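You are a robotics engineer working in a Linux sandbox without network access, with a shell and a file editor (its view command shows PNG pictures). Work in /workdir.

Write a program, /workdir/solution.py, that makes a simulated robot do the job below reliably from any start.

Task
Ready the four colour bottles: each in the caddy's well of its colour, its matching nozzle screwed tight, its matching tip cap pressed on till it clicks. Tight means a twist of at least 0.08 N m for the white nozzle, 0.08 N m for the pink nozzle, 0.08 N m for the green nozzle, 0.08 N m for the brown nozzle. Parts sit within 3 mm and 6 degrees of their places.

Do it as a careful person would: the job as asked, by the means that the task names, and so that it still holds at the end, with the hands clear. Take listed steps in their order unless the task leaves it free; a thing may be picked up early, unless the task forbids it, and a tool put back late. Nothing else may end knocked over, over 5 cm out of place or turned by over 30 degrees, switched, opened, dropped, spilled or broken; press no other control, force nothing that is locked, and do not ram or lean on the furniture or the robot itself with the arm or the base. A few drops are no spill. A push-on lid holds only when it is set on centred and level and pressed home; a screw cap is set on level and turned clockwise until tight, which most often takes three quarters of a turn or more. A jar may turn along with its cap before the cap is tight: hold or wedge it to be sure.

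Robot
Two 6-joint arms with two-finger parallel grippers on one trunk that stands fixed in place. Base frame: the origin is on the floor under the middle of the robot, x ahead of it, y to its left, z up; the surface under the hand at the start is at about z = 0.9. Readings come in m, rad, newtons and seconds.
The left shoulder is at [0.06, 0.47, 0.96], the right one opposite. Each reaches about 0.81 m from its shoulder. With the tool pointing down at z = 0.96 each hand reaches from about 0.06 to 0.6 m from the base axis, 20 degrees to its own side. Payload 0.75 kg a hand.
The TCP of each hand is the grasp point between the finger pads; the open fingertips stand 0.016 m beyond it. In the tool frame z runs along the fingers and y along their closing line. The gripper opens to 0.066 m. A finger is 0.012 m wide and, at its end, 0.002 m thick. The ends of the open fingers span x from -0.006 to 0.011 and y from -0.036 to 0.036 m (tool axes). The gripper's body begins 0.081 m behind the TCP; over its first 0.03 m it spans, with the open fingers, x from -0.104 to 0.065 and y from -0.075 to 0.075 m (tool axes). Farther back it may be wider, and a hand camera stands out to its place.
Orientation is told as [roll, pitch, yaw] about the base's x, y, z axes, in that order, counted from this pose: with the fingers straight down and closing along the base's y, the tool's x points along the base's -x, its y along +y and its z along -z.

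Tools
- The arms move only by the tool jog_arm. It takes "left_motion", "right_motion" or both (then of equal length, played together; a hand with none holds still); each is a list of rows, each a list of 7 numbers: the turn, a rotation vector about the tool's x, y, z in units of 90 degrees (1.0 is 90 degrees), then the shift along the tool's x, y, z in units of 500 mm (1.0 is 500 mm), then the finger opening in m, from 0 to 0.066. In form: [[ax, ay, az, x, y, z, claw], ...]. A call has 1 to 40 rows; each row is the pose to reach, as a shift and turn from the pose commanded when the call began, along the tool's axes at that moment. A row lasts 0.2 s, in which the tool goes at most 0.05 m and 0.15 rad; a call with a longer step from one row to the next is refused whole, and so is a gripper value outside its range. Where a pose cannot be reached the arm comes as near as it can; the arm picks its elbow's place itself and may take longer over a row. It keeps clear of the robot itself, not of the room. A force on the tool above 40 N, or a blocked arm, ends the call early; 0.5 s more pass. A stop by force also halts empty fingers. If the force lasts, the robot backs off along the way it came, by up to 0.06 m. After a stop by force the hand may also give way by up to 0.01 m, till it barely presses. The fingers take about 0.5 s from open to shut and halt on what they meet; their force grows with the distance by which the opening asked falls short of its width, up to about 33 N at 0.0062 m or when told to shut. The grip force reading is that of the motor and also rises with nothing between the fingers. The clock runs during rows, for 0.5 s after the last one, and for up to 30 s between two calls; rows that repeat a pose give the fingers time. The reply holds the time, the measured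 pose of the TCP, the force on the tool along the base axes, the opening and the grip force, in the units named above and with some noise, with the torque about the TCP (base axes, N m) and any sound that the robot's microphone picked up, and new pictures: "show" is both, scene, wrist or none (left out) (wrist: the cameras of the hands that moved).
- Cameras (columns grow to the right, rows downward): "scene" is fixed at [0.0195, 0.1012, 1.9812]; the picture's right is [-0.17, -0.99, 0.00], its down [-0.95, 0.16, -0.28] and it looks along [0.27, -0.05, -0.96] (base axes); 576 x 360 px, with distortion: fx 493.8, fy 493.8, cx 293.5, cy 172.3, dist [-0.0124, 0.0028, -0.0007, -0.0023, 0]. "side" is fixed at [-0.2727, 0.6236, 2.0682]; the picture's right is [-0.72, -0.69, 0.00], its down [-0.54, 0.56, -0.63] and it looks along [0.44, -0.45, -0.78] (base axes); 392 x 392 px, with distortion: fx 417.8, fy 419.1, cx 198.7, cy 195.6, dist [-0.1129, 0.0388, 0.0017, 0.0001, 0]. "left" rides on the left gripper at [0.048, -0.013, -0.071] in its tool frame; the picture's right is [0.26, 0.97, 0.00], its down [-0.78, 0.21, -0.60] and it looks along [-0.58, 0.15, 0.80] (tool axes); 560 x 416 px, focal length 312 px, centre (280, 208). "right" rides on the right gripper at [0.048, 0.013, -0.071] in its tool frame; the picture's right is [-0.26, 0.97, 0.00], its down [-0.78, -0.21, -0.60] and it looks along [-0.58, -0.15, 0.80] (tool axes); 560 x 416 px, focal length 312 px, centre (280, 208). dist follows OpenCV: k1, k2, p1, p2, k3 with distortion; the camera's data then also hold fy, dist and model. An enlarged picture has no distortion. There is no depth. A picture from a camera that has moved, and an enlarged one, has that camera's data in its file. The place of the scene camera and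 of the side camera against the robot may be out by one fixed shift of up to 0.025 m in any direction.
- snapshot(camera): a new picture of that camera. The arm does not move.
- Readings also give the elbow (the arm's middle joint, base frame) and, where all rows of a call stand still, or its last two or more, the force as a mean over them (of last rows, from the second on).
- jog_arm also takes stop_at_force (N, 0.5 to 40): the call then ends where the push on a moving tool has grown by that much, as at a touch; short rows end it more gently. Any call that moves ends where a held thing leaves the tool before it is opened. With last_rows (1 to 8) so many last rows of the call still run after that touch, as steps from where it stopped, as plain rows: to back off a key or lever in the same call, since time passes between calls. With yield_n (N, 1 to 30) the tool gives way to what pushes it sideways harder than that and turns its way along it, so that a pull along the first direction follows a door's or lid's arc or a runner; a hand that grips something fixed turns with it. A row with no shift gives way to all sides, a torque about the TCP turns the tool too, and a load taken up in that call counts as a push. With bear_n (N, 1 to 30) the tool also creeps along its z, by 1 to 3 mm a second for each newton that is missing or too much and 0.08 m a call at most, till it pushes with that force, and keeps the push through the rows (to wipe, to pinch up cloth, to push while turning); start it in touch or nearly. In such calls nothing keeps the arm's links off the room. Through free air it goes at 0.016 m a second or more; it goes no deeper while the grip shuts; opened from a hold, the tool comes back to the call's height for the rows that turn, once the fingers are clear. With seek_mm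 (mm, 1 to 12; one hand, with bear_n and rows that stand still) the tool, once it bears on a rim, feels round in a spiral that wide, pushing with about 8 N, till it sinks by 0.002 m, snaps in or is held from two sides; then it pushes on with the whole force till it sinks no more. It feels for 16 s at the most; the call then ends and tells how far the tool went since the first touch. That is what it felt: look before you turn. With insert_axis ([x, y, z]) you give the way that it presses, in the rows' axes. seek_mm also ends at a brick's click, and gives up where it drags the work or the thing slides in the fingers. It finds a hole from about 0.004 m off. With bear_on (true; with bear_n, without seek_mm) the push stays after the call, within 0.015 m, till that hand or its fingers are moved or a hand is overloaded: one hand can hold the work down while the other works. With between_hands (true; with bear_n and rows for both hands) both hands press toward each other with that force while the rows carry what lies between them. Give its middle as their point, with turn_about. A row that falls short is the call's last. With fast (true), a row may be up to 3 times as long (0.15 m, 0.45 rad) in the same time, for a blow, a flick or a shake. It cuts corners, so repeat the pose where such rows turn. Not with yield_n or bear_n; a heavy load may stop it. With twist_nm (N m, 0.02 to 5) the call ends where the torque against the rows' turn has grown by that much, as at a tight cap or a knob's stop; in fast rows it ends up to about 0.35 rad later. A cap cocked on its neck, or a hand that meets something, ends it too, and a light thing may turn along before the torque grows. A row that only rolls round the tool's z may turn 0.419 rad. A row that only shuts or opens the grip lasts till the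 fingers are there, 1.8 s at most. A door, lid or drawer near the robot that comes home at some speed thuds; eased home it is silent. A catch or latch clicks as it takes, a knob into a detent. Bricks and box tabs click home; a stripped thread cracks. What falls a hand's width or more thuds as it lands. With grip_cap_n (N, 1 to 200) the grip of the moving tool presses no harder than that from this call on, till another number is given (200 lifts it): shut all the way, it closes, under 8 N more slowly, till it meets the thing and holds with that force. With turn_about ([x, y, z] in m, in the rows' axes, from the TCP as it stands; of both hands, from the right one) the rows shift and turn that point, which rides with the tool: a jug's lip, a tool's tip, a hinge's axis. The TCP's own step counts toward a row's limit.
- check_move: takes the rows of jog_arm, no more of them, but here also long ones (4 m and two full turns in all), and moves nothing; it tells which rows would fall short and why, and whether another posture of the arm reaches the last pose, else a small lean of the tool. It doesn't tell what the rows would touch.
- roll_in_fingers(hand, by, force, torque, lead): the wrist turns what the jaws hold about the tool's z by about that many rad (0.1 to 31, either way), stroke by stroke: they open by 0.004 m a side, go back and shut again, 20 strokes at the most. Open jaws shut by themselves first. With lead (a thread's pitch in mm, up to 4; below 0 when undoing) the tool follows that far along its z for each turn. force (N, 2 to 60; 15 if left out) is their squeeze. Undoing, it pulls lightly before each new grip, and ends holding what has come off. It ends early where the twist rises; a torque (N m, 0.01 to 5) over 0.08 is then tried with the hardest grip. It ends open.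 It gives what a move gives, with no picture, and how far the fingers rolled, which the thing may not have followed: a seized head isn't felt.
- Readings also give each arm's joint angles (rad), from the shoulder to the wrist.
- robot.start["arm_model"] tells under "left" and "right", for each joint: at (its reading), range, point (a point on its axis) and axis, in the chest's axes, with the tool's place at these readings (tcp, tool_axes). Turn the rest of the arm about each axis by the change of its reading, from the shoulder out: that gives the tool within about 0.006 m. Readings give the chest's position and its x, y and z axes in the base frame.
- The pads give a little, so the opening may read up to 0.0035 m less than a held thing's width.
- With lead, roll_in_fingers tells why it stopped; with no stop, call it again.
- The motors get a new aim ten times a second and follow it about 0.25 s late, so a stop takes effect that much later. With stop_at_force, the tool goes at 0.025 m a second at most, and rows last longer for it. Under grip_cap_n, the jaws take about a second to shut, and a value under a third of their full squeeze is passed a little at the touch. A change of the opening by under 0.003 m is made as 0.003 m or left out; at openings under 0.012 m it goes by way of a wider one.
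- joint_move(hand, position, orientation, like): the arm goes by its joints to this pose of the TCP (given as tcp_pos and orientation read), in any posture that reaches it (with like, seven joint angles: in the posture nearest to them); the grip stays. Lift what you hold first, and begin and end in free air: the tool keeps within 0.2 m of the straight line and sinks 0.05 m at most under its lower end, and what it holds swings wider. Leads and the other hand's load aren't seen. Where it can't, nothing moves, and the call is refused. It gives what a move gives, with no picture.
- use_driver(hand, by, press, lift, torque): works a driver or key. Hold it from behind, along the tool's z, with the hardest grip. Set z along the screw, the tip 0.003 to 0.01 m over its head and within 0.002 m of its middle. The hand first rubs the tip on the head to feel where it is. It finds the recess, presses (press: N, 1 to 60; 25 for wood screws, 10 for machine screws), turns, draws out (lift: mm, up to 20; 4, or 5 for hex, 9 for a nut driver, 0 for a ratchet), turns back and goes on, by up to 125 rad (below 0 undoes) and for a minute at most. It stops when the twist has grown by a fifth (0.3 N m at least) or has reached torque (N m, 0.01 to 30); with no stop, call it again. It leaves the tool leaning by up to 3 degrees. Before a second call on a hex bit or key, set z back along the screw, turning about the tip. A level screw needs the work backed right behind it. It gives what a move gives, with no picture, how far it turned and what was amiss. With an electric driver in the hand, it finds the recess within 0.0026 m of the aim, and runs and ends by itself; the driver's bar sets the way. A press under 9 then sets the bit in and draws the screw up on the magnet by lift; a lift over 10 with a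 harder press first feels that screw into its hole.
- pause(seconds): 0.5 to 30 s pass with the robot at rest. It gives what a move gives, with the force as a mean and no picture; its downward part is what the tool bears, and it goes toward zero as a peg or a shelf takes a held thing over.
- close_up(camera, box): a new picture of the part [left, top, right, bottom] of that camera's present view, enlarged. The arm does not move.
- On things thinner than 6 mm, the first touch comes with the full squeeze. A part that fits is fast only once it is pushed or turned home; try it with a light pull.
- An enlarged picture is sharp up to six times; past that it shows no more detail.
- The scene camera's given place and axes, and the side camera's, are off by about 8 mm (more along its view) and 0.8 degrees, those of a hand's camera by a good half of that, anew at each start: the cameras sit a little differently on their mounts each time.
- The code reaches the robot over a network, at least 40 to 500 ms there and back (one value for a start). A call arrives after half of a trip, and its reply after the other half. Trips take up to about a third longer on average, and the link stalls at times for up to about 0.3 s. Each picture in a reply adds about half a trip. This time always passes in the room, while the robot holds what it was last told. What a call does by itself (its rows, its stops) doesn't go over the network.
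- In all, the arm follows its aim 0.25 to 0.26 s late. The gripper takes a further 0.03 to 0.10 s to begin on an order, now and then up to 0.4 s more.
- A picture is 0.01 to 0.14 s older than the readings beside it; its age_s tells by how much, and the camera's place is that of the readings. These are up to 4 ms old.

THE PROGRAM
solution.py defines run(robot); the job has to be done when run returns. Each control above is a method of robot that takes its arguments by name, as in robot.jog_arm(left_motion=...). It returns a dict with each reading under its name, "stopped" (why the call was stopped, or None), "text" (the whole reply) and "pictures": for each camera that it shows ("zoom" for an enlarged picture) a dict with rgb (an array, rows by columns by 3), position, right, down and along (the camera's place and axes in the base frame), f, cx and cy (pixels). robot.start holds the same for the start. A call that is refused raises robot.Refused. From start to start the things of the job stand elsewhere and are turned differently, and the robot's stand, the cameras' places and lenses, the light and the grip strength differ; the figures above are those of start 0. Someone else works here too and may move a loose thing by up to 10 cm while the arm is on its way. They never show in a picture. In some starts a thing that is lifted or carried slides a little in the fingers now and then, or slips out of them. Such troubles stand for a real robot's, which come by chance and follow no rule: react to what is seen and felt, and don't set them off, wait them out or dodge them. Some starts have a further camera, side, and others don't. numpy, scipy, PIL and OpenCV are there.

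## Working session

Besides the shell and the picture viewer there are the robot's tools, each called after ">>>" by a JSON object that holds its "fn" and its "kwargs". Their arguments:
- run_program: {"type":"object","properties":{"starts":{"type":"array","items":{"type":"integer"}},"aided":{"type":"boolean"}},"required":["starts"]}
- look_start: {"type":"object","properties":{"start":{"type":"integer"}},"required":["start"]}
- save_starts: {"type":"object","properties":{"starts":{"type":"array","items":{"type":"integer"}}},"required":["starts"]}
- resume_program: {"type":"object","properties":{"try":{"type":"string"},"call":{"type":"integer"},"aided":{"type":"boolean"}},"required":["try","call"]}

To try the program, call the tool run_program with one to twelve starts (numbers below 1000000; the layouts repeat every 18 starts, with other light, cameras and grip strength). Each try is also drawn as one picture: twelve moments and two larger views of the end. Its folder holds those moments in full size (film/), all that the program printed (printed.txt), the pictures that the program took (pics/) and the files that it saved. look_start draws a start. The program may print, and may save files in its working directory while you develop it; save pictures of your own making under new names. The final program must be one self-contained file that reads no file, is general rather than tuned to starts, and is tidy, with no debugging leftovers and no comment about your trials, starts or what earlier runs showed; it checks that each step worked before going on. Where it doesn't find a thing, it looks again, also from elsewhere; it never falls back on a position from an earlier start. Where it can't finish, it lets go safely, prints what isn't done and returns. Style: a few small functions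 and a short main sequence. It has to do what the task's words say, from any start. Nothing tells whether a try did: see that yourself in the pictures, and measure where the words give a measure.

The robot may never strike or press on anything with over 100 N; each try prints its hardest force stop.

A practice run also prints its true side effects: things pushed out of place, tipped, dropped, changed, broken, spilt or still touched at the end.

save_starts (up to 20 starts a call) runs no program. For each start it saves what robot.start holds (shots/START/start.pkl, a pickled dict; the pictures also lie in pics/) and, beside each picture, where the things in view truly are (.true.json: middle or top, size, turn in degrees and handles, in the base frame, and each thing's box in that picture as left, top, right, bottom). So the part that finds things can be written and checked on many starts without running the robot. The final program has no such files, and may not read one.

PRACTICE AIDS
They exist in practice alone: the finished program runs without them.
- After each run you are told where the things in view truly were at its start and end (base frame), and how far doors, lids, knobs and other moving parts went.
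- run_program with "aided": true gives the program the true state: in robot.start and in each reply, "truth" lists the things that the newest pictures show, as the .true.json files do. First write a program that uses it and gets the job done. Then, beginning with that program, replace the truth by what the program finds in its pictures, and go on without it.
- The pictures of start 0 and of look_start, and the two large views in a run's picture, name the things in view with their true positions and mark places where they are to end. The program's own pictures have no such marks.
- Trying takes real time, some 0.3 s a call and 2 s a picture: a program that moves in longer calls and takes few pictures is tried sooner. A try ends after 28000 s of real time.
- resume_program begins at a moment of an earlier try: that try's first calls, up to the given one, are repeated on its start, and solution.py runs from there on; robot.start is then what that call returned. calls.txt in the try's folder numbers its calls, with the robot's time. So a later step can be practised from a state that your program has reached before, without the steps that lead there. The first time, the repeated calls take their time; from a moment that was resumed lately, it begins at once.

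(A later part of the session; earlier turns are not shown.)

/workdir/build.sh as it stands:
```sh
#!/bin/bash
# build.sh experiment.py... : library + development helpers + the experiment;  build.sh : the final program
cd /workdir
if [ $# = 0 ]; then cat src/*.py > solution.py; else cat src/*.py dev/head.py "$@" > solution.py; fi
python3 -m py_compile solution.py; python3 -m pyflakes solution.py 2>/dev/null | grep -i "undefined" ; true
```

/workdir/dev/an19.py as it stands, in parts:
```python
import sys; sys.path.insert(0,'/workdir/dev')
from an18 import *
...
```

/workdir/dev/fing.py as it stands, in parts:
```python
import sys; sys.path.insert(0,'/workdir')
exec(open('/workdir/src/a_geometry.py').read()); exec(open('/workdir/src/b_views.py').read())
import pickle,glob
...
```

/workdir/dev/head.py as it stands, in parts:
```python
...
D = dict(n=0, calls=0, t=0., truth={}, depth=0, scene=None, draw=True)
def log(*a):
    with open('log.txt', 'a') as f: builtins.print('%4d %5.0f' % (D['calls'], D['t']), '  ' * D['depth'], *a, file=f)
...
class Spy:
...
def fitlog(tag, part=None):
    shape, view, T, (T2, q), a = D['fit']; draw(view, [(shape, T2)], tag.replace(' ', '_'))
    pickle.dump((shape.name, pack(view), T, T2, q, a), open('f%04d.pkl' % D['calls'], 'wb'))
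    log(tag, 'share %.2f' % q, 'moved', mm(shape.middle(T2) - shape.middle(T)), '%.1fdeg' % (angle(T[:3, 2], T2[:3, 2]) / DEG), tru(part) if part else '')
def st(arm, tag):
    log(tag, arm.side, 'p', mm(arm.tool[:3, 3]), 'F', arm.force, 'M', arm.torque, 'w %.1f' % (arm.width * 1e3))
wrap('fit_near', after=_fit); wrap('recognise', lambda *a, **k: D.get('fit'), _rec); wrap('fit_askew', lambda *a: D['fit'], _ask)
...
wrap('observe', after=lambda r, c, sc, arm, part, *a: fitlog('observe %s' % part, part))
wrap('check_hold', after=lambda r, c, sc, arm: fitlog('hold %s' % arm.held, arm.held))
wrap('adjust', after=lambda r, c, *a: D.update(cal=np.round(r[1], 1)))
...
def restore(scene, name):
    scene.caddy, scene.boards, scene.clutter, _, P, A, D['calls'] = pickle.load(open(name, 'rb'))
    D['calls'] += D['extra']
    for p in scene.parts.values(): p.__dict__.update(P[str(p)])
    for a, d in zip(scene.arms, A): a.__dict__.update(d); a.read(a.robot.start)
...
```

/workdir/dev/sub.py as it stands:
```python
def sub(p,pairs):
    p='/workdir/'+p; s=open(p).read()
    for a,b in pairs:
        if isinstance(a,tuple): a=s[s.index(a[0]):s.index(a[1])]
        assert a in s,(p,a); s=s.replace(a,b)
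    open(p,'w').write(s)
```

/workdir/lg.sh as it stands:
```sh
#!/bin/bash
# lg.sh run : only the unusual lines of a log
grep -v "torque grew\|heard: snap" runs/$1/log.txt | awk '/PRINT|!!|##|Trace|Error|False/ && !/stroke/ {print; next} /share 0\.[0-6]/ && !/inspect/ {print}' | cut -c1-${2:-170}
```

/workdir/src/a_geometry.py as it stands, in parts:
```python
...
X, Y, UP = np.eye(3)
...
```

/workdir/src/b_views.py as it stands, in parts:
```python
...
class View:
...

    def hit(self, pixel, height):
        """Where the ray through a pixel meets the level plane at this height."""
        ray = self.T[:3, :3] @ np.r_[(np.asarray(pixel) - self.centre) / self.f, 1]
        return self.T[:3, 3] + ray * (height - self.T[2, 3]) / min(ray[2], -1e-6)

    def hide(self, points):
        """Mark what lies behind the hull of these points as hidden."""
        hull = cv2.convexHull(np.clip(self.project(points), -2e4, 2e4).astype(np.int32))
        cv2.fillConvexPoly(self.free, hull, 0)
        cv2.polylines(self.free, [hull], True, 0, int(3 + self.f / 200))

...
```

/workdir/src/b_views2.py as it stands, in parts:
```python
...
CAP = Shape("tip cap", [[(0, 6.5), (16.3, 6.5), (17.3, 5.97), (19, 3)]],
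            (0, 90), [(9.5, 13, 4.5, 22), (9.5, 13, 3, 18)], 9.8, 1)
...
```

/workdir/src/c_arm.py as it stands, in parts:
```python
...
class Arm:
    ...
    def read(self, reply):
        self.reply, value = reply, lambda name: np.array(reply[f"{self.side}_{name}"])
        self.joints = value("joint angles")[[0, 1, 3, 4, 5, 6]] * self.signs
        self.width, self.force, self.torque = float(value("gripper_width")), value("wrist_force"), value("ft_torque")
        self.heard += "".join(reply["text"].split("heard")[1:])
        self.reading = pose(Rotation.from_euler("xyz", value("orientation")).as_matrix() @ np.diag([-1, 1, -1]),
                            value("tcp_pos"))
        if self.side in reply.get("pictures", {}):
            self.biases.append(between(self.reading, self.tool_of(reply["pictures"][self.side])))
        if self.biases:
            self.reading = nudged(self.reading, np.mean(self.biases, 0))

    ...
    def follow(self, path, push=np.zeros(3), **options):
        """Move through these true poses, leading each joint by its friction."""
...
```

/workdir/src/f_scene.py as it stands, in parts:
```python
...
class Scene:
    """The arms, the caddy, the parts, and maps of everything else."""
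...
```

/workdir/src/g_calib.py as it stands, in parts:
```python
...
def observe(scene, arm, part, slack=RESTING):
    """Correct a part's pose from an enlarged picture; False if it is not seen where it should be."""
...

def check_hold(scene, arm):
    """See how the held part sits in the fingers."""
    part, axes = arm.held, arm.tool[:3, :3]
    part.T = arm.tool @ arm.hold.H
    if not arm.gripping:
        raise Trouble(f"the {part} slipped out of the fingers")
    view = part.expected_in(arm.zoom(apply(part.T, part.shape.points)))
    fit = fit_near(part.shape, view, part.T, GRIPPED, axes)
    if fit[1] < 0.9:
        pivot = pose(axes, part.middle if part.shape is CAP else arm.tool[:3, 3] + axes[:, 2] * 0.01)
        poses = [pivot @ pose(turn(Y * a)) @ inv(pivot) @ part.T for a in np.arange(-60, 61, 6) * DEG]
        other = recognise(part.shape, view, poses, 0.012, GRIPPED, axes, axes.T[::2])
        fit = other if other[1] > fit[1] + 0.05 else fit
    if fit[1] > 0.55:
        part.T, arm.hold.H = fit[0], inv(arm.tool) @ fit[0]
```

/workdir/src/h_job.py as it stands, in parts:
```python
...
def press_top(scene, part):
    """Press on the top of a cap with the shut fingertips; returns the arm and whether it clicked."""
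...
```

```bash
cd /workdir && cat > /tmp/e.py <<'EOF'
import sys; sys.path.insert(0,'/workdir/dev')
from sub import sub
sub('src/b_views.py', [(("    def hit(self, pixel, height):","    def hide(self, points):"), "")])
sub('src/c_arm.py', [('''        self.width, self.force, self.torque = float(value("gripper_width")), value("wrist_force"), value("ft_torque")
''','''        self.width = float(value("gripper_width"))
''')])
sub('src/g_calib.py', [("def check_hold(scene, arm):","def check_hold(arm):")])
sub('src/h_job.py', [("check_hold(scene, arm)","check_hold(arm)")])
sub('dev/head.py', [("lambda r, c, sc, arm: fitlog('hold","lambda r, c, arm: fitlog('hold"),
 ("'F', arm.force, 'M', arm.torque,","'F', np.array(arm.reply[arm.side + '_wrist_force']), 'M', np.array(arm.reply[arm.side + '_ft_torque']),")])
EOF
python3 /tmp/e.py && grep -n "\.hit(" -r dev src | head; ./build.sh && python3 dev/lint.py solution.py; ./build.sh dev/m1.py && echo built
```

```text
unused globals []
built
```

>>> {"fn": "run_program", "kwargs": {"starts": [13,4], "aided": true}}

```text
start 13: the program ran to its end; ended at 1406 s after 644 calls; force stops 0; side effects: none; picture: runs/046_start13/film.png
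truly, at the start (base frame, m): colour caddy middle [0.392, 0.061, 0.921], turned -114.0 degrees; white squeeze bottle middle [0.43, 0.286, 0.967], turned -140.0 degrees; pink squeeze bottle middle [0.355, 0.288, 0.967], turned -94.0 degrees; green squeeze bottle middle [0.359, 0.378, 0.967], turned -86.0 degrees; brown squeeze bottle middle [0.449, 0.374, 0.967], turned -78.0 degrees; white nozzle middle [0.411, -0.256, 0.923], turned 180.0 degrees; pink nozzle middle [0.558, -0.39, 0.915], turned 48.0 degrees; green nozzle middle [0.537, -0.263, 0.915], turned 120.0 degrees; brown nozzle middle [0.437, -0.21, 0.93], turned -90.0 degrees; white tip cap middle [0.374, -0.19, 0.914], turned -173.0 degrees; pink tip cap middle [0.479, -0.226, 0.914], turned -37.0 degrees; green tip cap middle [0.333, -0.279, 0.914], turned 5.0 degrees; brown tip cap middle [0.371, -0.239, 0.914], turned -25.0 degrees; nozzle board middle [0.405, -0.235, 0.907], turned -90.0 degrees; bottle board middle [0.402, 0.331, 0.904], turned -92.0 degrees; colour bottle leaflet middle [0.631, 0.029, 1.033], turned -90.0 degrees
truly, at the end (base frame, m): colour caddy middle [0.392, 0.06, 0.921], turned -114.0 degrees; white squeeze bottle middle [0.439, 0.151, 0.971], turned -149.0 degrees; pink squeeze bottle middle [0.412, 0.089, 0.971], turned -100.0 degrees; green squeeze bottle middle [0.385, 0.027, 0.971], turned -145.0 degrees; brown squeeze bottle middle [0.357, -0.036, 0.971], turned -149.0 degrees; white nozzle middle [0.439, 0.151, 1.041], turned 30.0 degrees; pink nozzle middle [0.412, 0.089, 1.041], turned 37.0 degrees; green nozzle middle [0.385, 0.027, 1.041], turned -12.0 degrees; brown nozzle middle [0.357, -0.036, 1.041], turned -168.0 degrees; white tip cap middle [0.439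, 0.151, 1.062], turned 118.0 degrees; pink tip cap middle [0.412, 0.089, 1.062], turned -177.0 degrees; green tip cap middle [0.385, 0.027, 1.062], turned 169.0 degrees; brown tip cap middle [0.357, -0.036, 1.062], turned -87.0 degrees; bottle board middle [0.402, 0.331, 0.904], turned -92.0 degrees; nozzle cap middle [0.604, -0.482, 1.061], turned -70.0 degrees; nozzle board middle [0.405, -0.235, 0.907], turned -90.0 degrees
truly, parts that move: digital scale tare button slides from 0 (shut) to 2 (open) mm: -0 at the start, -0 to -0 on the way, -0 at the end
undone: []

start 4: the program ran to its end; ended at 1702 s after 825 calls; force stops 0; side effects: none; picture: runs/046_start4/film.png
truly, at the start (base frame, m): colour caddy middle [0.37, 0.117, 0.921], turned -100.0 degrees; white squeeze bottle middle [0.4, 0.34, 0.967], turned -100.0 degrees; pink squeeze bottle middle [0.31, 0.34, 0.967], turned -92.0 degrees; green squeeze bottle middle [0.31, 0.43, 0.967], turned -84.0 degrees; brown squeeze bottle middle [0.4, 0.43, 0.967], turned -76.0 degrees; white nozzle middle [0.395, -0.21, 0.93], turned -90.0 degrees; pink nozzle middle [0.244, -0.28, 0.915], turned -175.0 degrees; green nozzle middle [0.42, -0.39, 0.915], turned 99.0 degrees; brown nozzle middle [0.387, -0.16, 0.93], turned -90.0 degrees; white tip cap middle [0.315, -0.16, 0.917], turned -90.0 degrees; pink tip cap middle [0.511, -0.197, 0.906], turned 56.0 degrees; green tip cap middle [0.375, -0.272, 0.914], turned 116.0 degrees; brown tip cap middle [0.311, -0.193, 0.914], turned 12.0 degrees; nozzle board middle [0.355, -0.185, 0.907], turned -90.0 degrees; colour bottle leaflet middle [0.571, 0.072, 1.033], turned -92.0 degrees; bottle board middle [0.355, 0.385,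 0.904], turned -90.0 degrees
truly, at the end (base frame, m): colour caddy middle [0.369, 0.117, 0.921], turned -100.0 degrees; white squeeze bottle middle [0.394, 0.216, 0.971], turned 143.0 degrees; pink squeeze bottle middle [0.382, 0.148, 0.971], turned 30.0 degrees; green squeeze bottle middle [0.37, 0.082, 0.971], turned 59.0 degrees; brown squeeze bottle middle [0.357, 0.015, 0.971], turned 86.0 degrees; white nozzle middle [0.394, 0.216, 1.041], turned 147.0 degrees; pink nozzle middle [0.382, 0.148, 1.041], turned 15.0 degrees; green nozzle middle [0.37, 0.082, 1.041], turned -106.0 degrees; brown nozzle middle [0.357, 0.015, 1.041], turned 33.0 degrees; white tip cap middle [0.394, 0.216, 1.062], turned -63.0 degrees; pink tip cap middle [0.382, 0.148, 1.062], turned -135.0 degrees; green tip cap middle [0.37, 0.082, 1.063], turned -157.0 degrees; brown tip cap middle [0.357, 0.015, 1.062], turned -34.0 degrees; bottle board middle [0.355, 0.385, 0.904], turned -90.0 degrees; nozzle cap middle [0.554, -0.432, 1.061], turned -70.0 degrees; titanium dioxide bottle middle [0.554, -0.432, 0.975], turned -70.0 degrees
truly, parts that move: digital scale tare button slides from 0 (shut) to 2 (open) mm: -0 at the start, -0 to -0 on the way, -0 at the end
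undone: ['green tip cap']
```

```bash
cd /workdir && ./lg.sh 046_start13; echo; ./lg.sh 046_start4; echo; grep -n "green tip" runs/046_start4/log.txt | head -50
```

```text
 154   343  observe green bottle share 0.68 moved [-0.6  0.4  0.3] 0.2deg est-truth [1.2 7.2 0.8] z0.9710 tilt 0/0
 289   610  observe green bottle share 0.13 moved [-0.6 -0.6  0.6] 0.2deg est-truth [1.2 7.2 0.5] z0.9710 tilt 0/0
 644  1406  PRINT All four bottles are ready.

 221   486  PRINT the left arm cannot reach [0.342 0.007 1.084]
 222   486  observe brown nozzle share 0.00 moved [0. 0. 0.] 0.0deg est-truth [ 9.8 -1.6 -0.2] z1.0450 tilt 0/0
 569  1237  observe brown tip cap share 0.02 moved [-0.7  3.4 -0. ] 1.6deg est-truth [-39.2  11.7  -0.5] z0.9150 tilt 90/90
 569  1237  PRINT the brown tip cap is no longer where it was
 623  1336  pressed False right p [ 368.1   77.4 1053. ] F [ 0.2 -2.4  3.6] M [ 0.04 -0.05  0.02] w 12.0
 644  1373  pressed False left p [ 377.4   84.3 1089.9] F [-0.9  0.   2. ] M [ 0.01 -0.01 -0.03] w 0.0
 647  1377  PRINT the green tip cap did not click
 660  1394  pressed False left p [ 376.2   83.4 1090. ] F [ 1.8 -1.9  3.5] M [ 0.02 -0.02  0.01] w 0.0
 663  1397  PRINT the green tip cap did not click
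 677  1416  pressed False left p [ 376.6   83.7 1090.1] F [0. 1. 1.] M [0.02 0.   0.  ] w 0.0
 680  1420  PRINT the green tip cap did not click
 694  1439  pressed False left p [ 376.    83.8 1089.8] F [ 0.7 -0.4  2.1] M [-0.02 -0.02 -0.04] w 0.0
 697  1442  PRINT the green tip cap did not click
 711  1461  pressed False left p [ 377.    84.1 1090.1] F [ 0.5 -1.   1.8] M [ 0.05  0.06 -0.09] w 0.0
 714  1465  PRINT the green tip cap did not click
 727  1482  pressed False left p [ 376.7   83.9 1089.9] F [ 0.6 -2.1  1.9] M [ 0.02  0.01 -0.04] w 0.0
 730  1486  PRINT the green tip cap did not click
 744  1505  pressed False left p [ 377.7   83.6 1089.3] F [ 1.  -2.3  3.8] M [-0.02 -0.04  0.  ] w 0.0
 747  1508  PRINT the green tip cap did not click
 747  1508  == saved ready_cap green tip cap False
 825  1702  PRINT Not done: green tip cap

190: 598  1286  plan green tip cap right lean 90 roll 0 None
191: 602  1299  observe green tip cap share 1.00 moved [ 0.7 -0.3  1. ] 0.4deg est-truth [ 9.1 -2.4  0.6] z0.9150 tilt 90/90
193: 609  1309  hold green tip cap share 1.00 moved [ 0.2 -0.7 -0.8] 0.4deg est-truth [ 9.3 -3.2  0.1] z0.9410 tilt 90/90
194: 613  1321  hold green tip cap share 1.01 moved [-0.1  0.1  0.1] 0.5deg est-truth [10.1 -2.8 -0.3] z1.0910 tilt 1/1
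201: 624  1336  observe green tip cap share 0.73 moved [1.  1.3 0.2] 0.4deg est-truth [10.1 -2.   0.3] z1.0630 tilt 1/0
202: 633  1358  observe green tip cap share 0.83 moved [-1.1 -1.4 -0.7] 0.4deg est-truth [ 9.  -2.4 -0.4] z1.0630 tilt 0/0
210: 647  1377  observe green tip cap share 0.79 moved [-0.3 -0.1 -0.4] 0.1deg est-truth [ 8.8 -2.3 -0.3] z1.0630 tilt 0/0
211: 647  1377  PRINT the green tip cap did not click
212: 649  1378  observe green tip cap share 0.82 moved [-0.1  0.1 -0.3] 0.1deg est-truth [ 8.7 -2.2 -0.6] z1.0630 tilt 0/0
220: 663  1397  observe green tip cap share 0.81 moved [ 0.2  0.  -0.5] 0.1deg est-truth [ 9.3 -2.2 -0.4] z1.0630 tilt 0/0
221: 663  1397  PRINT the green tip cap did not click
222: 665  1399  observe green tip cap share 0.83 moved [ 0.2 -0.1 -0.2] 0.1deg est-truth [ 9.5 -2.3 -0.6] z1.0630 tilt 0/0
230: 680  1420  observe green tip cap share 0.82 moved [-0.2  0.1 -0.6] 0.2deg est-truth [ 8.9 -2.2 -0.5] z1.0630 tilt 0/0
231: 680  1420  PRINT the green tip cap did not click
232: 682  1421  observe green tip cap share 0.77 moved [ 0.4  0.1 -0.1] 0.1deg est-truth [ 9.4 -2.  -0.5] z1.0630 tilt 0/0
240: 697  1442  observe green tip cap share 0.82 moved [ 0.3  0.3 -0.5] 0.1deg est-truth [ 9.4 -1.9 -0.4] z1.0630 tilt 0/0
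241: 697  1442  PRINT the green tip cap did not click
242: 699  1444  observe green tip cap share 0.83 moved [-0.  -0.1 -0.1] 0.1deg est-truth [ 9.3 -2.1 -0.6] z1.0630 tilt 0/0
250: 714  1465  observe green tip cap share 0.84 moved [ 0.3 -0.1 -0.4] 0.1deg est-truth [ 9.4 -2.3 -0.3] z1.0630 tilt 0/0
251: 714  1465  PRINT the green tip cap did not click
252: 716  1466  observe green tip cap share 0.82 moved [-0.1 -0.   0. ] 0.1deg est-truth [ 9.2 -2.4 -0.3] z1.0630 tilt 0/0
260: 730  1486  observe green tip cap share 0.82 moved [-0.1  0.2 -0.5] 0.2deg est-truth [ 9.  -2.1 -0.4] z1.0630 tilt 0/0
261: 730  1486  PRINT the green tip cap did not click
262: 732  1487  observe green tip cap share 0.81 moved [ 0.1 -0.1 -0.3] 0.1deg est-truth [ 9.1 -2.2 -0.6] z1.0630 tilt 0/0
270: 747  1508  observe green tip cap share 0.83 moved [-0.   0.3 -0.7] 0.1deg est-truth [ 9.1 -1.9 -0.6] z1.0630 tilt 0/0
271: 747  1508  PRINT the green tip cap did not click
272: 747  1508  == saved ready_cap green tip cap False
305: 825  1702  PRINT Not done: green tip cap
```

View /workdir/runs/046_start4/film.png

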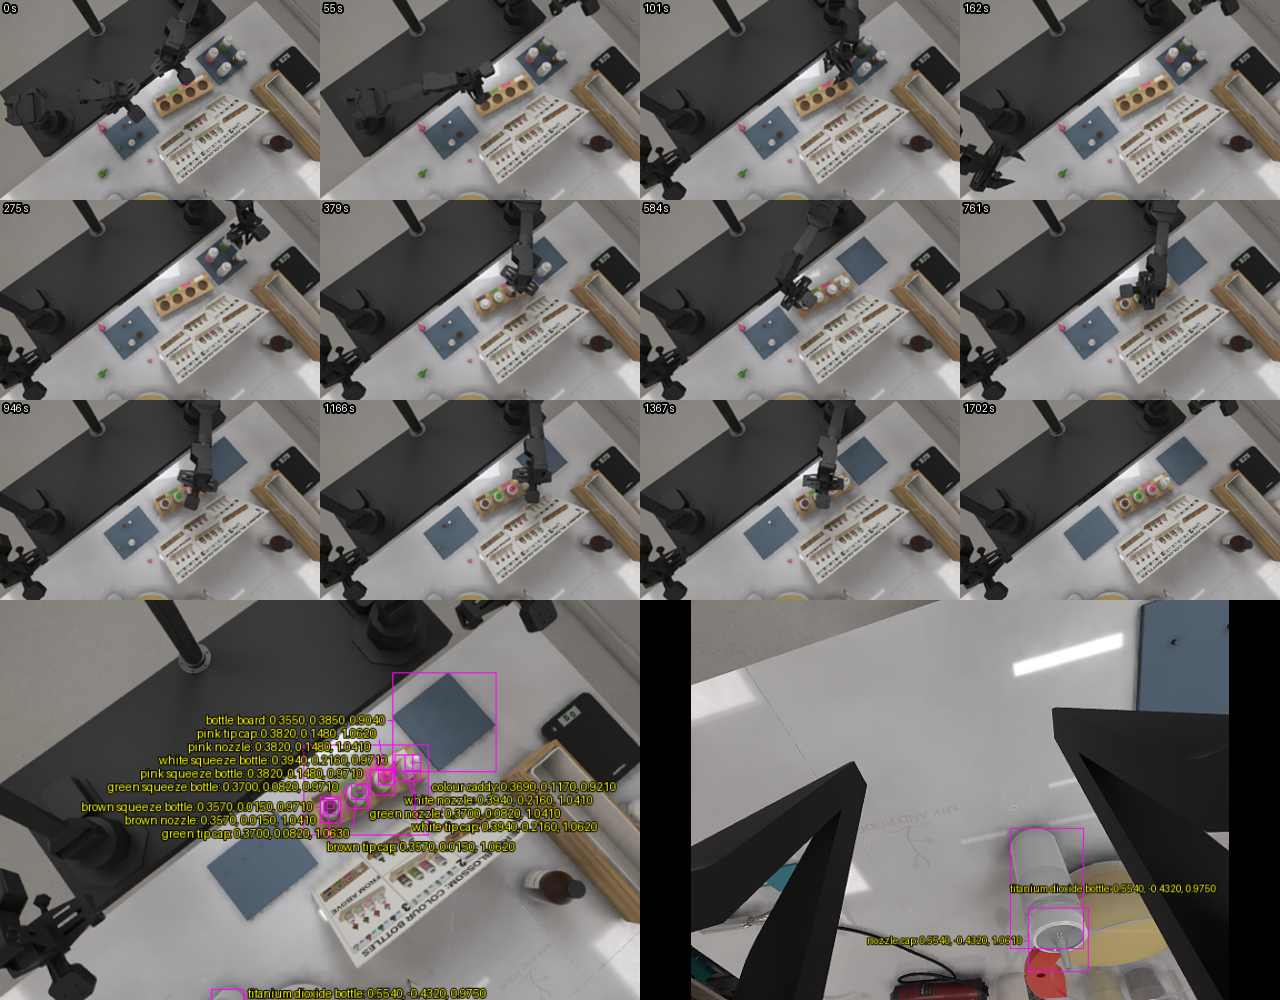

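```bash
cd /workdir && sed -n 168,222p runs/046_start4/log.txt | cut -c1-200; sed -n 273,305p runs/046_start4/log.txt | cut -c1-200
```

```text
 558  1216    !! jog_arm stopped in row 4 (left hand): the torque grew by the amount asked; the commanded pose is now the measured one stopped in row 4 (left hand): the torque grew by the amount asked
 560  1218  stroke 0/18 True left p [ 404.5  210.5 1039.5] F [-0.1 -0.1  0.7] M [ 0.02  0.   -0.05] w 36.1
 565  1223  observe white nozzle share 0.88 moved [ 0.9 -0.6  0.8] 0.2deg est-truth [ 8.6 -1.9  0.4] z1.0410 tilt 0/0
 565  1223  == saved ready_nozzle white nozzle True
 565  1223  plan brown tip cap right lean 75 roll 1 None
 569  1237  observe brown tip cap share 0.02 moved [-0.7  3.4 -0. ] 1.6deg est-truth [-39.2  11.7  -0.5] z0.9150 tilt 90/90
 569  1237  PRINT the brown tip cap is no longer where it was
 571  1241  inspect tip cap None share 0.14 moved [  9.4 -13.5  -3. ] 90.0deg 
 574  1244  inspect tip cap brown share 0.90 moved [-5.9 -1.7 -3.2] 89.9deg est-truth [10.  -2.7 -0.5] z0.9150 tilt 90/90
 574  1244  plan brown tip cap right lean 90 roll 0 None
 576  1252  observe brown tip cap share 0.99 moved [-0.6 -0.4  0.1] 0.1deg est-truth [ 9.4 -3.1 -0.4] z0.9150 tilt 90/90
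 580  1260  closed in [ 0.4  0.2 -0.3] right p [ 367.3 -208.5  926. ] F [ 0.2 -0.3  1.2] M [-0.03  0.04  0.  ] w 21.6
 583  1262  hold brown tip cap share 1.01 moved [-0.  -0.1  1. ] 0.3deg est-truth [ 9.6 -2.8 -0.6] z0.9410 tilt 89/90
 586  1269  hold brown tip cap share 0.97 moved [-0.   0.  -0.1] 0.1deg est-truth [ 9.6 -1.9  0.7] z1.0870 tilt 1/1
 588  1271  observe brown nozzle share 0.95 moved [-0.3 -0.2  0.7] 0.3deg est-truth [ 9.5 -2.4  0.3] z1.0410 tilt 0/0
 591  1277  lowered 0.7 off [-0.7 -0.7 -0.1] right p [ 366.7    1.1 1067.1] F [ 0.5 -0.1  1.6] M [-0.08  0.01 -0.01] w 12.2
 592  1278    push [-0. -0. -8.] off [ 0.2  0.5 -0.7] [ 0.   0.3 -0.2] right p [ 366.9    1.6 1066.4] F [2.5 4.1 9.9] M [ 0.14 -0.11  0.04] w 12.2
 593  1280    push [ -0.  -0. -14.] off [-0.   0.5 -0.8] [ 0.   0.8 -0.3] right p [ 366.7    1.6 1066.3] F [ 2.   2.1 16.2] M [ 0.12 -0.05 -0.03] w 12.2
 594  1281    !! jog_arm None heard: snap
 594  1281    push [ -0.  -0. -19.] off [ 0.2  0.6 -5.5] [-0.6  0.9 -0.3] right p [ 367.     1.7 1061.6] F [ 2.5  2.4 17.4] M [ 0.25  0.03 -0.02] w 12.0
 595  1282  pressed True right p [ 367.     1.5 1061.4] F [1.6 0.6 2.8] M [ 0.04 -0.13 -0.04] w 12.0
 598  1286  == saved ready_cap brown tip cap True
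 598  1286  plan green tip cap right lean 90 roll 0 None
 602  1299  observe green tip cap share 1.00 moved [ 0.7 -0.3  1. ] 0.4deg est-truth [ 9.1 -2.4  0.6] z0.9150 tilt 90/90
 606  1306  closed in [-0.5  0.3  0.2] right p [ 386.9 -276.6  927.6] F [0.  0.1 0.9] M [-0.06  0.05  0.  ] w 21.8
 609  1309  hold green tip cap share 1.00 moved [ 0.2 -0.7 -0.8] 0.4deg est-truth [ 9.3 -3.2  0.1] z0.9410 tilt 90/90
 613  1321  hold green tip cap share 1.01 moved [-0.1  0.1  0.1] 0.5deg est-truth [10.1 -2.8 -0.3] z1.0910 tilt 1/1
 615  1323  observe green nozzle share 0.95 moved [-0.  -0.4  0.4] 0.1deg est-truth [ 9.1 -2.3  0. ] z1.0410 tilt 0/0
 619  1331  lowered 0.1 off [ 0.2  0.4 -0.6] right p [ 367.1   76.9 1065.2] F [ 0.4 -0.1  1.9] M [-0.04  0.08  0.03] w 12.2
 620  1332    push [-0. -0. -8.] off [ 0.2  0.1 -0.3] [-0.3 -0.2  0.1] right p [ 367.3   77.  1064.9] F [ 0.4 -0.1 11.3] M [ 0.05 -0.18 -0.08] w 12.2
 621  1333    push [ -0.  -0. -14.] off [ 0.3  0.4 -0.4] [-0.4  0.   0.2] right p [ 367.4   77.4 1064.8] F [ 0.1 -1.6 15.5] M [ 0.06 -0.24 -0.08] w 12.2
 622  1335    push [ -0.  -0. -19.] off [  0.7   0.5 -12.1] [-1.2  1.   0. ] right p [ 367.9   77.5 1053.1] F [ 0.1  0.9 18. ] M [ 0.02 -0.16 -0.13] w 12.0
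 623  1336  pressed False right p [ 368.1   77.4 1053. ] F [ 0.2 -2.4  3.6] M [ 0.04 -0.05  0.02] w 12.0
 624  1336  observe green tip cap share 0.73 moved [1.  1.3 0.2] 0.4deg est-truth [10.1 -2.   0.3] z1.0630 tilt 1/0
 633  1358  observe green tip cap share 0.83 moved [-1.1 -1.4 -0.7] 0.4deg est-truth [ 9.  -2.4 -0.4] z1.0630 tilt 0/0
 637  1365  closed in [0.7 0.4 0. ] left p [ 378.8   81.1 1090.7] F [ 2.  -4.4  1.7] M [ 0.01  0.08 -0.02] w 0.0
 639  1367    push [-0. -0. -8.] off [-0.8  1.6 -0.3] [0.3 0.3 0.4] left p [ 378.    82.8 1089.9] F [-1.6  0.5  7.4] M [ 0.01 -0.06 -0.04] w 0.0
 640  1368    push [ -0.  -0. -14.] off [-0.9  1.7 -0.8] [0.5 0.4 0.4] left p [ 377.9   82.9 1089.4] F [ 0.2 -0.7 14. ] M [-0.04  0.03  0.  ] w 0.0
 641  1370    push [ -0.  -0. -19.] off [-0.9  1.1 -1.1] [0.4 0.5 0.4] left p [ 377.9   82.3 1089.1] F [-0.1 -0.8 18.1] M [-0.03 -0.01 -0.03] w 0.0
 642  1371    push [ -0.  -0. -24.] off [-0.7  1.1 -1.2] [0.4 0.5 0.4] left p [ 378.1   82.3 1089. ] F [ 1.  -1.7 24.6] M [-0.03  0.08 -0.08] w 0.0
 643  1372    push [ -0.  -0. -29.] off [-1.2  2.1 -1. ] [0.5 0.6 0.5] left p [ 377.6   83.3 1089.1] F [-0.6  1.3 27.5] M [-0.08 -0.06  0.  ] w 0.0
 644  1373  pressed False left p [ 377.4   84.3 1089.9] F [-0.9  0.   2. ] M [ 0.01 -0.01 -0.03] w 0.0
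 647  1377  observe green tip cap share 0.79 moved [-0.3 -0.1 -0.4] 0.1deg est-truth [ 8.8 -2.3 -0.3] z1.0630 tilt 0/0
 647  1377  PRINT the green tip cap did not click
 649  1378  observe green tip cap share 0.82 moved [-0.1  0.1 -0.3] 0.1deg est-truth [ 8.7 -2.2 -0.6] z1.0630 tilt 0/0
 653  1385  closed in [ 0.2  0.  -0.6] left p [ 377.9   80.8 1089.8] F [ 1.6 -2.3  1.9] M [-0.01 -0.07 -0.05] w 0.0
 655  1388    push [-0. -0. -8.] off [-1.3  1.1 -0.2] [0.1 0.3 0.4] left p [ 376.7   81.8 1089.7] F [-0.5 -0.9  8.3] M [ 0.04  0.   -0.05] w 0.0
 656  1389    push [ -0.  -0. -14.] off [-1.2  1.5 -0.8] [0.4 0.4 0.4] left p [ 376.8   82.2 1089.1] F [ 0.3 -0.5 13.4] M [-0.02  0.04 -0.04] w 0.0
 657  1390    push [ -0.  -0. -19.] off [-1.2  1.4 -1. ] [0.3 0.5 0.4] left p [ 376.8   82.1 1088.9] F [-0.4 -1.5 18.8] M [-0.03  0.   -0.06] w 0.0
 658  1392    push [ -0.  -0. -24.] off [-1.2  1.6 -1. ] [0.3 0.5 0.4] left p [ 376.8   82.3 1088.9] F [ 0.5 -1.9 24.8] M [-0.01  0.08 -0.05] w 0.0
 659  1393    push [ -0.  -0. -29.] off [-1.3  1.7 -1. ] [0.4 0.5 0.4] left p [ 376.7   82.4 1088.9] F [ 1.4 -2.1 30.2] M [ 0.01  0.02 -0.02] w 0.0
 660  1394  pressed False left p [ 376.2   83.4 1090. ] F [ 1.8 -1.9  3.5] M [ 0.02 -0.02  0.01] w 0.0
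 663  1397  observe green tip cap share 0.81 moved [ 0.2  0.  -0.5] 0.1deg est-truth [ 9.3 -2.2 -0.4] z1.0630 tilt 0/0
 663  1397  PRINT the green tip cap did not click
 665  1399  observe green tip cap share 0.83 moved [ 0.2 -0.1 -0.2] 0.1deg est-truth [ 9.5 -2.3 -0.6] z1.0630 tilt 0/0
 747  1508  plan pink tip cap right lean 60 roll 0 [-0.707  0.707  0.     0.487 -0.287  0.906]
 752  1550  observe pink tip cap share 1.00 moved [-0.2 -0.8  1.3] 0.7deg est-truth [ 9.9 -3.4  1.8] z0.9060 tilt 90/90
 756  1558  closed in [-0.6 -1.3  0. ] right p [ 515.6 -208.7  916.6] F [-4.4 -2.8  2. ] M [-0.08  0.03  0.  ] w 21.8
 759  1561  hold pink tip cap share 0.99 moved [-0.  -0.3 -0.7] 0.4deg est-truth [ 9.7 -3.4  0.3] z0.9290 tilt 89/89
 763  1575  hold pink tip cap share 1.00 moved [ 0.1  0.6 -0.2] 0.2deg est-truth [10.2 -2.6  1.1] z0.9240 tilt 90/90
 768  1584  lowered 1.0 off [-0.3  0.1  1. ] right p [ 474.  -274.7  917.4] F [0.5 0.5 1.2] M [ 0.02  0.04 -0.02] w 12.0
 771  1588  plan pink tip cap right lean 75 roll 1 None
 774  1599  observe pink tip cap share 1.00 moved [ 0.3 -0.1  0.8] 0.4deg est-truth [ 9.3 -3.1  0.3] z0.9070 tilt 90/90
 777  1605  closed in [-0.   0.2  0.9] right p [ 480.1 -279.7  920.3] F [0.4 0.7 0.5] M [0.   0.07 0.  ] w 21.8
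 780  1608  hold pink tip cap share 1.00 moved [-0.2 -0.2 -0.4] 0.7deg est-truth [ 9.4 -3.4  1.1] z0.9310 tilt 90/89
 784  1622  hold pink tip cap share 1.00 moved [ 0.3  0.  -0.2] 0.3deg est-truth [ 9.2 -2.8  0.6] z1.0950 tilt 1/1
 786  1624  observe pink nozzle share 0.98 moved [ 0.4 -0.3  0.5] 0.1deg est-truth [ 9.1 -2.8  0.1] z1.0410 tilt 0/0
 788  1628  lowered 1.0 off [-0.4  0.3  0.3] right p [ 380.6  140.  1064.8] F [1.1 0.7 2.1] M [-0.02  0.03 -0.01] w 12.2
 789  1629    push [-0. -0. -8.] off [ 0.4 -0.2 -1.3] [-0.   0.2 -0. ] right p [ 381.   139.8 1063.6] F [ 1.1  1.7 10.9] M [ 0.01 -0.1  -0.05] w 12.2
 790  1630    !! jog_arm None heard: snap
 790  1630    push [ -0.  -0. -14.] off [ 0.5 -0.5 -2.1] [-0.6  0.1  0. ] right p [ 381.1  139.5 1062.7] F [ 1.   0.2 15.6] M [ 0.19 -0.21  0.07] w 12.2
 791  1632  pressed True right p [ 381.2  139.7 1062.7] F [0.2 1.3 5. ] M [ 0.13 -0.1  -0.03] w 12.2
 794  1635  == saved ready_cap pink tip cap True
 794  1635  plan white tip cap left lean 45 roll 0 None
 800  1659  observe white tip cap share 1.00 moved [-1.6 -0.9 -0.2] 0.1deg est-truth [ 9.3 -2.2  0.3] z0.9170 tilt 0/0
 805  1669  closed in [-0.6  0.6  0.3] left p [ 319.  -157.4  928. ] F [-2.3  4.7  0. ] M [-0.02  0.04  0.  ] w 22.1
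 808  1671  hold white tip cap share 1.00 moved [ 0.5 -1.  -0.1] 0.1deg est-truth [ 8.9 -2.7 -0.5] z0.9370 tilt 1/0
 811  1679  hold white tip cap share 1.00 moved [-0.5  0.2 -0.4] 0.2deg est-truth [ 8.5 -1.8 -0.2] z1.0900 tilt 1/0
 813  1681  observe white nozzle share 0.87 moved [-0.4  0.4  1. ] 0.3deg est-truth [ 8.1 -1.5  0.6] z1.0410 tilt 0/0
 816  1687  lowered 0.9 off [-0.3 -0.4  0. ] left p [ 396.9  216.7 1075.4] F [ 1.  -0.8  2.3] M [0.05 0.04 0.01] w 12.2
 817  1688    push [-0. -0. -8.] off [ 0.5  0.3 -1.3] [ 0.2 -0.   0.4] left p [ 397.4  217.1 1074.1] F [ 2.4 -0.8 10.3] M [-0.07 -0.03 -0.04] w 12.2
 818  1690    push [ -0.  -0. -14.] off [ 0.4  0.6 -1.4] [0.1 0.  0.6] left p [ 397.3  217.3 1074.1] F [ 3.1 -0.2 15.2] M [-0.12 -0.21 -0.03] w 12.2
 819  1691    !! jog_arm None heard: snap
 819  1691    push [ -0.  -0. -19.] off [-0.1  0.7 -2.2] [0.2 0.2 0.8] left p [ 396.8  217.4 1073.3] F [ 4.  -0.8 20.9] M [-0.08 -0.21 -0.01] w 12.2
 820  1692  pressed True left p [ 396.5  216.8 1073.1] F [ 0.6 -0.1  2.9] M [-0.05 -0.06 -0.02] w 12.2
 823  1696  == saved ready_cap white tip cap True
 825  1702  == saved park  True
 825  1702  PRINT Not done: green tip cap
```

```bash
cd /workdir && ls runs/046_start4 | grep -v "^[dfs][0-9]" ; cat mont.py | head -30; ls runs/046_start4/d06*; sed -n 635,650p runs/046_start4/calls.txt | cut -c1-250
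```

```text
calls.txt
clutter.png
film
film.png
log.txt
pics
printed.txt
settle.txt
solution.py
import sys,cv2,numpy as np
def mont(files,out,cols=3,w=None,labels=None):
    ims=[cv2.imread(f) if isinstance(f,str) else f for f in files]
    W=w or max(i.shape[1] for i in ims)
    ims=[cv2.resize(i,(W,int(i.shape[0]*W/i.shape[1])),interpolation=cv2.INTER_AREA) if i.shape[1]!=W else i.copy() for i in ims]
    H=max(i.shape[0] for i in ims)
    rows=-(-len(ims)//cols)
    M=np.zeros((H*rows,W*cols,3),np.uint8)
    for k,i in enumerate(ims):
        lab=labels[k] if labels else (files[k].split('/')[-1][:-4] if isinstance(files[k],str) else str(k))
        cv2.putText(i,lab,(4,14),0,0.45,(0,255,255),1)
        M[k//cols*H:k//cols*H+i.shape[0],k%cols*W:k%cols*W+W]=i
    cv2.imwrite(out,M)
if __name__=='__main__':
    mont(sys.argv[4:],sys.argv[1],int(sys.argv[2]),int(sys.argv[3]) or None)
runs/046_start4/d0602_observe_green_tip_cap.jpg
runs/046_start4/d0609_hold_green_tip_cap.jpg
runs/046_start4/d0613_hold_green_tip_cap.jpg
runs/046_start4/d0615_observe_green_nozzle.jpg
runs/046_start4/d0624_observe_green_tip_cap.jpg
runs/046_start4/d0633_observe_green_tip_cap.jpg
runs/046_start4/d0647_observe_green_tip_cap.jpg
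runs/046_start4/d0649_observe_green_tip_cap.jpg
runs/046_start4/d0663_observe_green_tip_cap.jpg
runs/046_start4/d0665_observe_green_tip_cap.jpg
runs/046_start4/d0680_observe_green_tip_cap.jpg
runs/046_start4/d0682_observe_green_tip_cap.jpg
runs/046_start4/d0697_observe_green_tip_cap.jpg
runs/046_start4/d0699_observe_green_tip_cap.jpg
635 1361.3 s jog_arm
636 1363.2 s jog_arm
637 1364.7 s jog_arm
638 1365.6 s jog_arm
639 1366.9 s jog_arm
640 1368.2 s jog_arm
641 1369.5 s jog_arm
642 1370.8 s jog_arm
643 1372.2 s jog_arm
644 1373.3 s jog_arm
645 1374.8 s jog_arm
646 1376.6 s jog_arm
647 1376.7 s close_up
648 1378.3 s jog_arm
649 1378.5 s close_up
650 1379.9 s jog_arm
```

```bash
cd /workdir/runs/046_start4 && python3 ../../mont.py ../../v/m.png 2 560 d0615_observe_green_nozzle.jpg d0624_observe_green_tip_cap.jpg d0633_observe_green_tip_cap.jpg d0647_observe_green_tip_cap.jpg; cd ..; grep -h -B1 "pressed" 0[34]*/log.txt 028*/log.txt | grep -v "^--" | grep push | awk '{print}' | cut -c1-170 | head -60
```

```text
 703  1235    push [ -0.  -0. -20.] off [ 0.6 -0.4 -1.7] [-0.7 -0.3 -0.1] right p [ 410.  -151.2 1065. ] F [ 0.8 -1.5 20.9] M [-0.09 -0.27 -0.02] w 12.0
 750  1330    push [ -0.  -0. -20.] off [-0.4 -0.8 -1.3] [-0.4  0.1  0.1] right p [ 422.5  -92.1 1068.3] F [ 1.8  1.6 18.6] M [ 0.15 -0.35 -0.02] w 11.8
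 731  1383    push [ -0.  -0. -14.] off [ 0.1  0.5 -1.8] [-0.7 -0.1  0.3] right p [ 424.3  -85.1 1066. ] F [ 0.9 -2.  15.3] M [ 0.01 -0.2   0.  ] w 12.0
 762  1440    push [ -0.  -0. -20.] off [-0.3  1.5 -1.6] [-0.7 -0.2  0.6] right p [ 438.1  -21.9 1063.7] F [ 1.2  1.2 21.1] M [ 0.08 -0.3  -0.04] w 12.0
 795  1494    push [ -0.  -0. -14.] off [-0.1  0.3 -1.1] [-0.3  0.3 -0. ] right p [ 451.2   41.5 1064.3] F [ 1.6 -1.3 14.5] M [ 0.06 -0.23 -0.01] w 12.0
1121  1976    push [ -0.  -0. -25.] off [ 0.3  0.3 -4. ] [-0.4  0.1 -0. ] right p [ 363.9  -38.4 1066.1] F [ 0.6  1.1 25.4] M [ 0.07  0.01 -0.04] w 12.1
1148  2020    push [ -0.  -0. -20.] off [-0.2  0.2 -9.1] [-1.   0.5  0.2] right p [ 376.    32.  1051.6] F [-1.3 -2.  18.7] M [ 0.04 -0.27  0.  ] w 12.1
1281  2196    push [ -0.  -0. -30.] off [-0.1  0.4 -2.9] [-0.4 -0.2  0.2] right p [ 415.    97.4 1049.8] F [-0.3  1.4 33.8] M [-0.31  0.74 -0.35] w 12.1
 778  1704    push [ -0.  -0. -14.] off [ 0.7  0.8 -1. ] [-0.4 -0.1 -0.1] right p [ 374.6 -101.1 1066.1] F [ 0.3 -2.5 15.8] M [-0.03 -0.16  0.03] w 12.2
 845  1851    push [ -0.  -0. -14.] off [ 1.2 -0.2 -1.3] [-0.6 -0.5  0.2] right p [ 369.3  -34.7 1060. ] F [ 0.  -0.5 17.1] M [-0.01 -0.16 -0.07] w 12.0
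 535  1154    push [ -0.  -0. -14.] off [ 0.2  0.7 -2.3] [-0.1  0.5  0.1] right p [ 364.3  -41.8 1066.8] F [ 0.2  0.  16.1] M [0.15 0.   0.05] w 12.1
 563  1208    push [ -0.  -0. -19.] off [ 0.4  0.6 -4.6] [-0.6 -0.3  0.2] right p [ 374.8   33.4 1056.6] F [ 0.8  1.5 19.1] M [-0.1  -0.24 -0.04] w 12.1
 588  1256    push [ -0.  -0. -14.] off [ 0.4 -0.3 -1.4] [-0.5 -0.4  0.4] right p [ 403.4   92.8 1069.3] F [ 1.3  2.3 17.2] M [ 0.   -0.17 -0.05] w 12.1
 637  1392    push [ -0.  -0. -14.] off [ 0.8 -0.5 -2. ] [0.2 0.4 0.8] left p [ 438.4  173.2 1064.2] F [ 0.5  0.3 15. ] M [-0.16 -0.01 -0.03] w 12.1
 594  1281    push [ -0.  -0. -19.] off [ 0.2  0.6 -5.5] [-0.6  0.9 -0.3] right p [ 367.     1.7 1061.6] F [ 2.5  2.4 17.4] M [ 0.25  0.03 -0.02] w 12.0
 622  1335    push [ -0.  -0. -19.] off [  0.7   0.5 -12.1] [-1.2  1.   0. ] right p [ 367.9   77.5 1053.1] F [ 0.1  0.9 18. ] M [ 0.02 -0.16 -0.13] w 12.0
 643  1372    push [ -0.  -0. -29.] off [-1.2  2.1 -1. ] [0.5 0.6 0.5] left p [ 377.6   83.3 1089.1] F [-0.6  1.3 27.5] M [-0.08 -0.06  0.  ] w 0.0
 659  1393    push [ -0.  -0. -29.] off [-1.3  1.7 -1. ] [0.4 0.5 0.4] left p [ 376.7   82.4 1088.9] F [ 1.4 -2.1 30.2] M [ 0.01  0.02 -0.02] w 0.0
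 676  1415    push [ -0.  -0. -29.] off [-1.1  1.6 -1.3] [0.5 0.5 0.4] left p [ 377.4   82.1 1088.7] F [ 2.8 -3.8 32.5] M [ 0.07  0.07 -0.04] w 0.0
 693  1438    push [ -0.  -0. -29.] off [-1.5  1.8 -2.5] [0.7 0.8 0.4] left p [ 376.4   83.6 1088.8] F [-0.7 -0.3 26.4] M [-0.07 -0.02 -0.04] w 0.0
 710  1460    push [ -0.  -0. -29.] off [-1.1  1.5 -1.1] [0.4 0.5 0.4] left p [ 377.3   82.4 1088.9] F [ 0.6 -2.  31.6] M [ 0.04  0.07 -0.04] w 0.0
 726  1481    push [ -0.  -0. -29.] off [-1.2  1.6 -1. ] [0.4 0.6 0.5] left p [ 377.1   82.7 1088.9] F [ 1.2 -1.1 30. ] M [ 0.06  0.13 -0.02] w 0.0
 743  1504    push [ -0.  -0. -29.] off [-1.1  2.1 -0.8] [0.4 0.5 0.4] left p [ 377.8   83.5 1089. ] F [-1.   1.  27.5] M [-0.13 -0.01 -0.05] w 0.0
 790  1630    push [ -0.  -0. -14.] off [ 0.5 -0.5 -2.1] [-0.6  0.1  0. ] right p [ 381.1  139.5 1062.7] F [ 1.   0.2 15.6] M [ 0.19 -0.21  0.07] w 12.2
 819  1691    push [ -0.  -0. -19.] off [-0.1  0.7 -2.2] [0.2 0.2 0.8] left p [ 396.8  217.4 1073.3] F [ 4.  -0.8 20.9] M [-0.08 -0.21 -0.01] w 12.2
 601  1220    push [ -0.  -0. -20.] off [ 0.1 -0.4 -1.4] [-0.2  0.  -0.1] right p [ 388.9 -114.2 1072. ] F [ 1.6  0.4 23.3] M [-0.09  0.03 -0.04] w 11.8
 638  1268    push [ -0.  -0. -14.] off [ 0.2  0.7 -1.6] [-0.6 -0.3  0.5] right p [ 386.4  -43.2 1059.1] F [ 1.2  1.4 15.7] M [-0.03 -0.15 -0.06] w 11.8
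 666  1313    push [ -0.  -0. -26.] off [ 0.5  0.8 -1.7] [-0.1 -0.3  0.2] right p [ 391.9   22.3 1064.8] F [ 2.   3.7 25.7] M [ 0.   -0.23 -0.04] w 11.8
 697  1364    push [ -0.  -0. -14.] off [ 0.4  0.2 -1.5] [-0.2 -0.   0.1] right p [ 401.    87.3 1067. ] F [ 2.8  2.9 14.7] M [ 0.07 -0.16 -0.03] w 12.0
```

View /workdir/v/m.png

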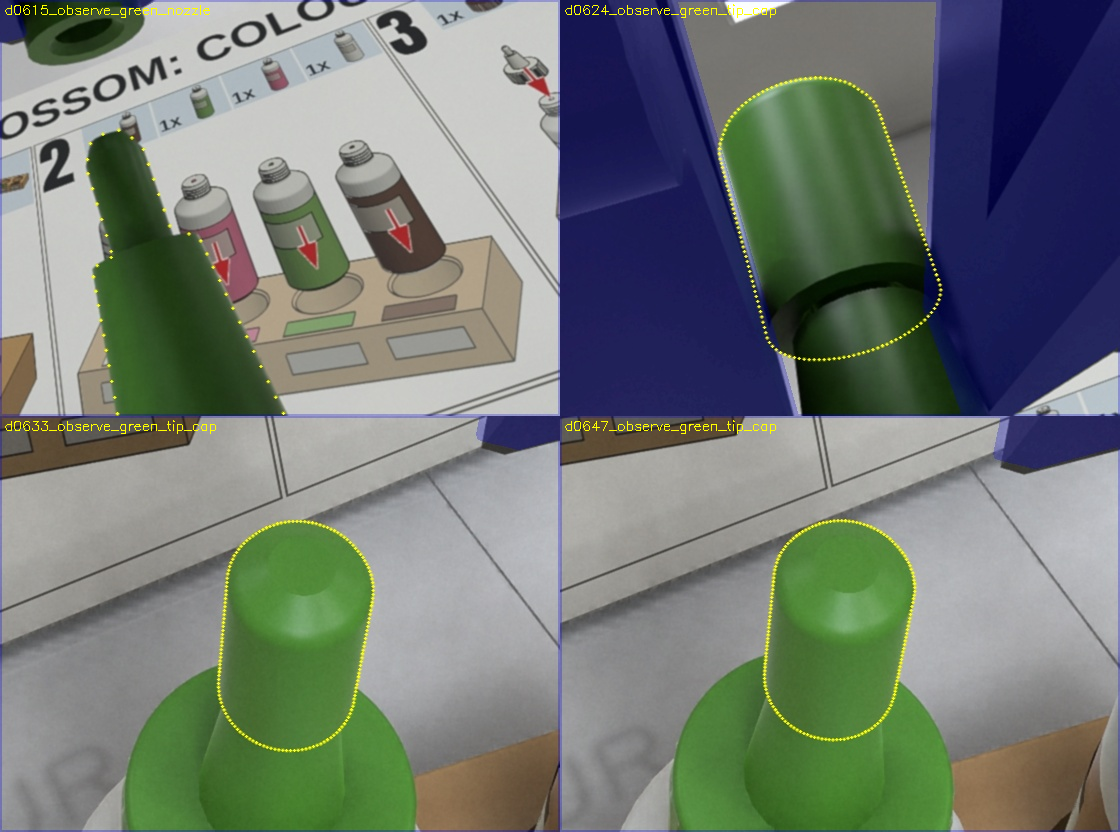

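```bash
cd /workdir && cat > dev/m2.py <<'EOF'
def run(robot):
    robot = Spy(robot); scene = Scene(robot); restore(scene, '/workdir/runs/046_start4/s0747.pkl'); D['scene'] = scene
    part = scene.parts[CAP, 'green']
    global press
    def press(arm):
        tool = arm.tool
        for force in (14, 24, 29, 32, 35, 38):
            if "snap" not in arm.heard and arm.tool[2, 3] > tool[2, 3] - 0.006:
                arm.follow([tool] * 3, -UP * force)
        arm.follow([arm.tool] * 2)
        return "snap" in arm.heard
    try:
        arm, ok = press_top(scene, part)
        log('top', ok); observe(scene, arm, part)
    except Exception: log(traceback.format_exc())
EOF
./build.sh dev/m2.py && echo ok
```

```text
ok
```

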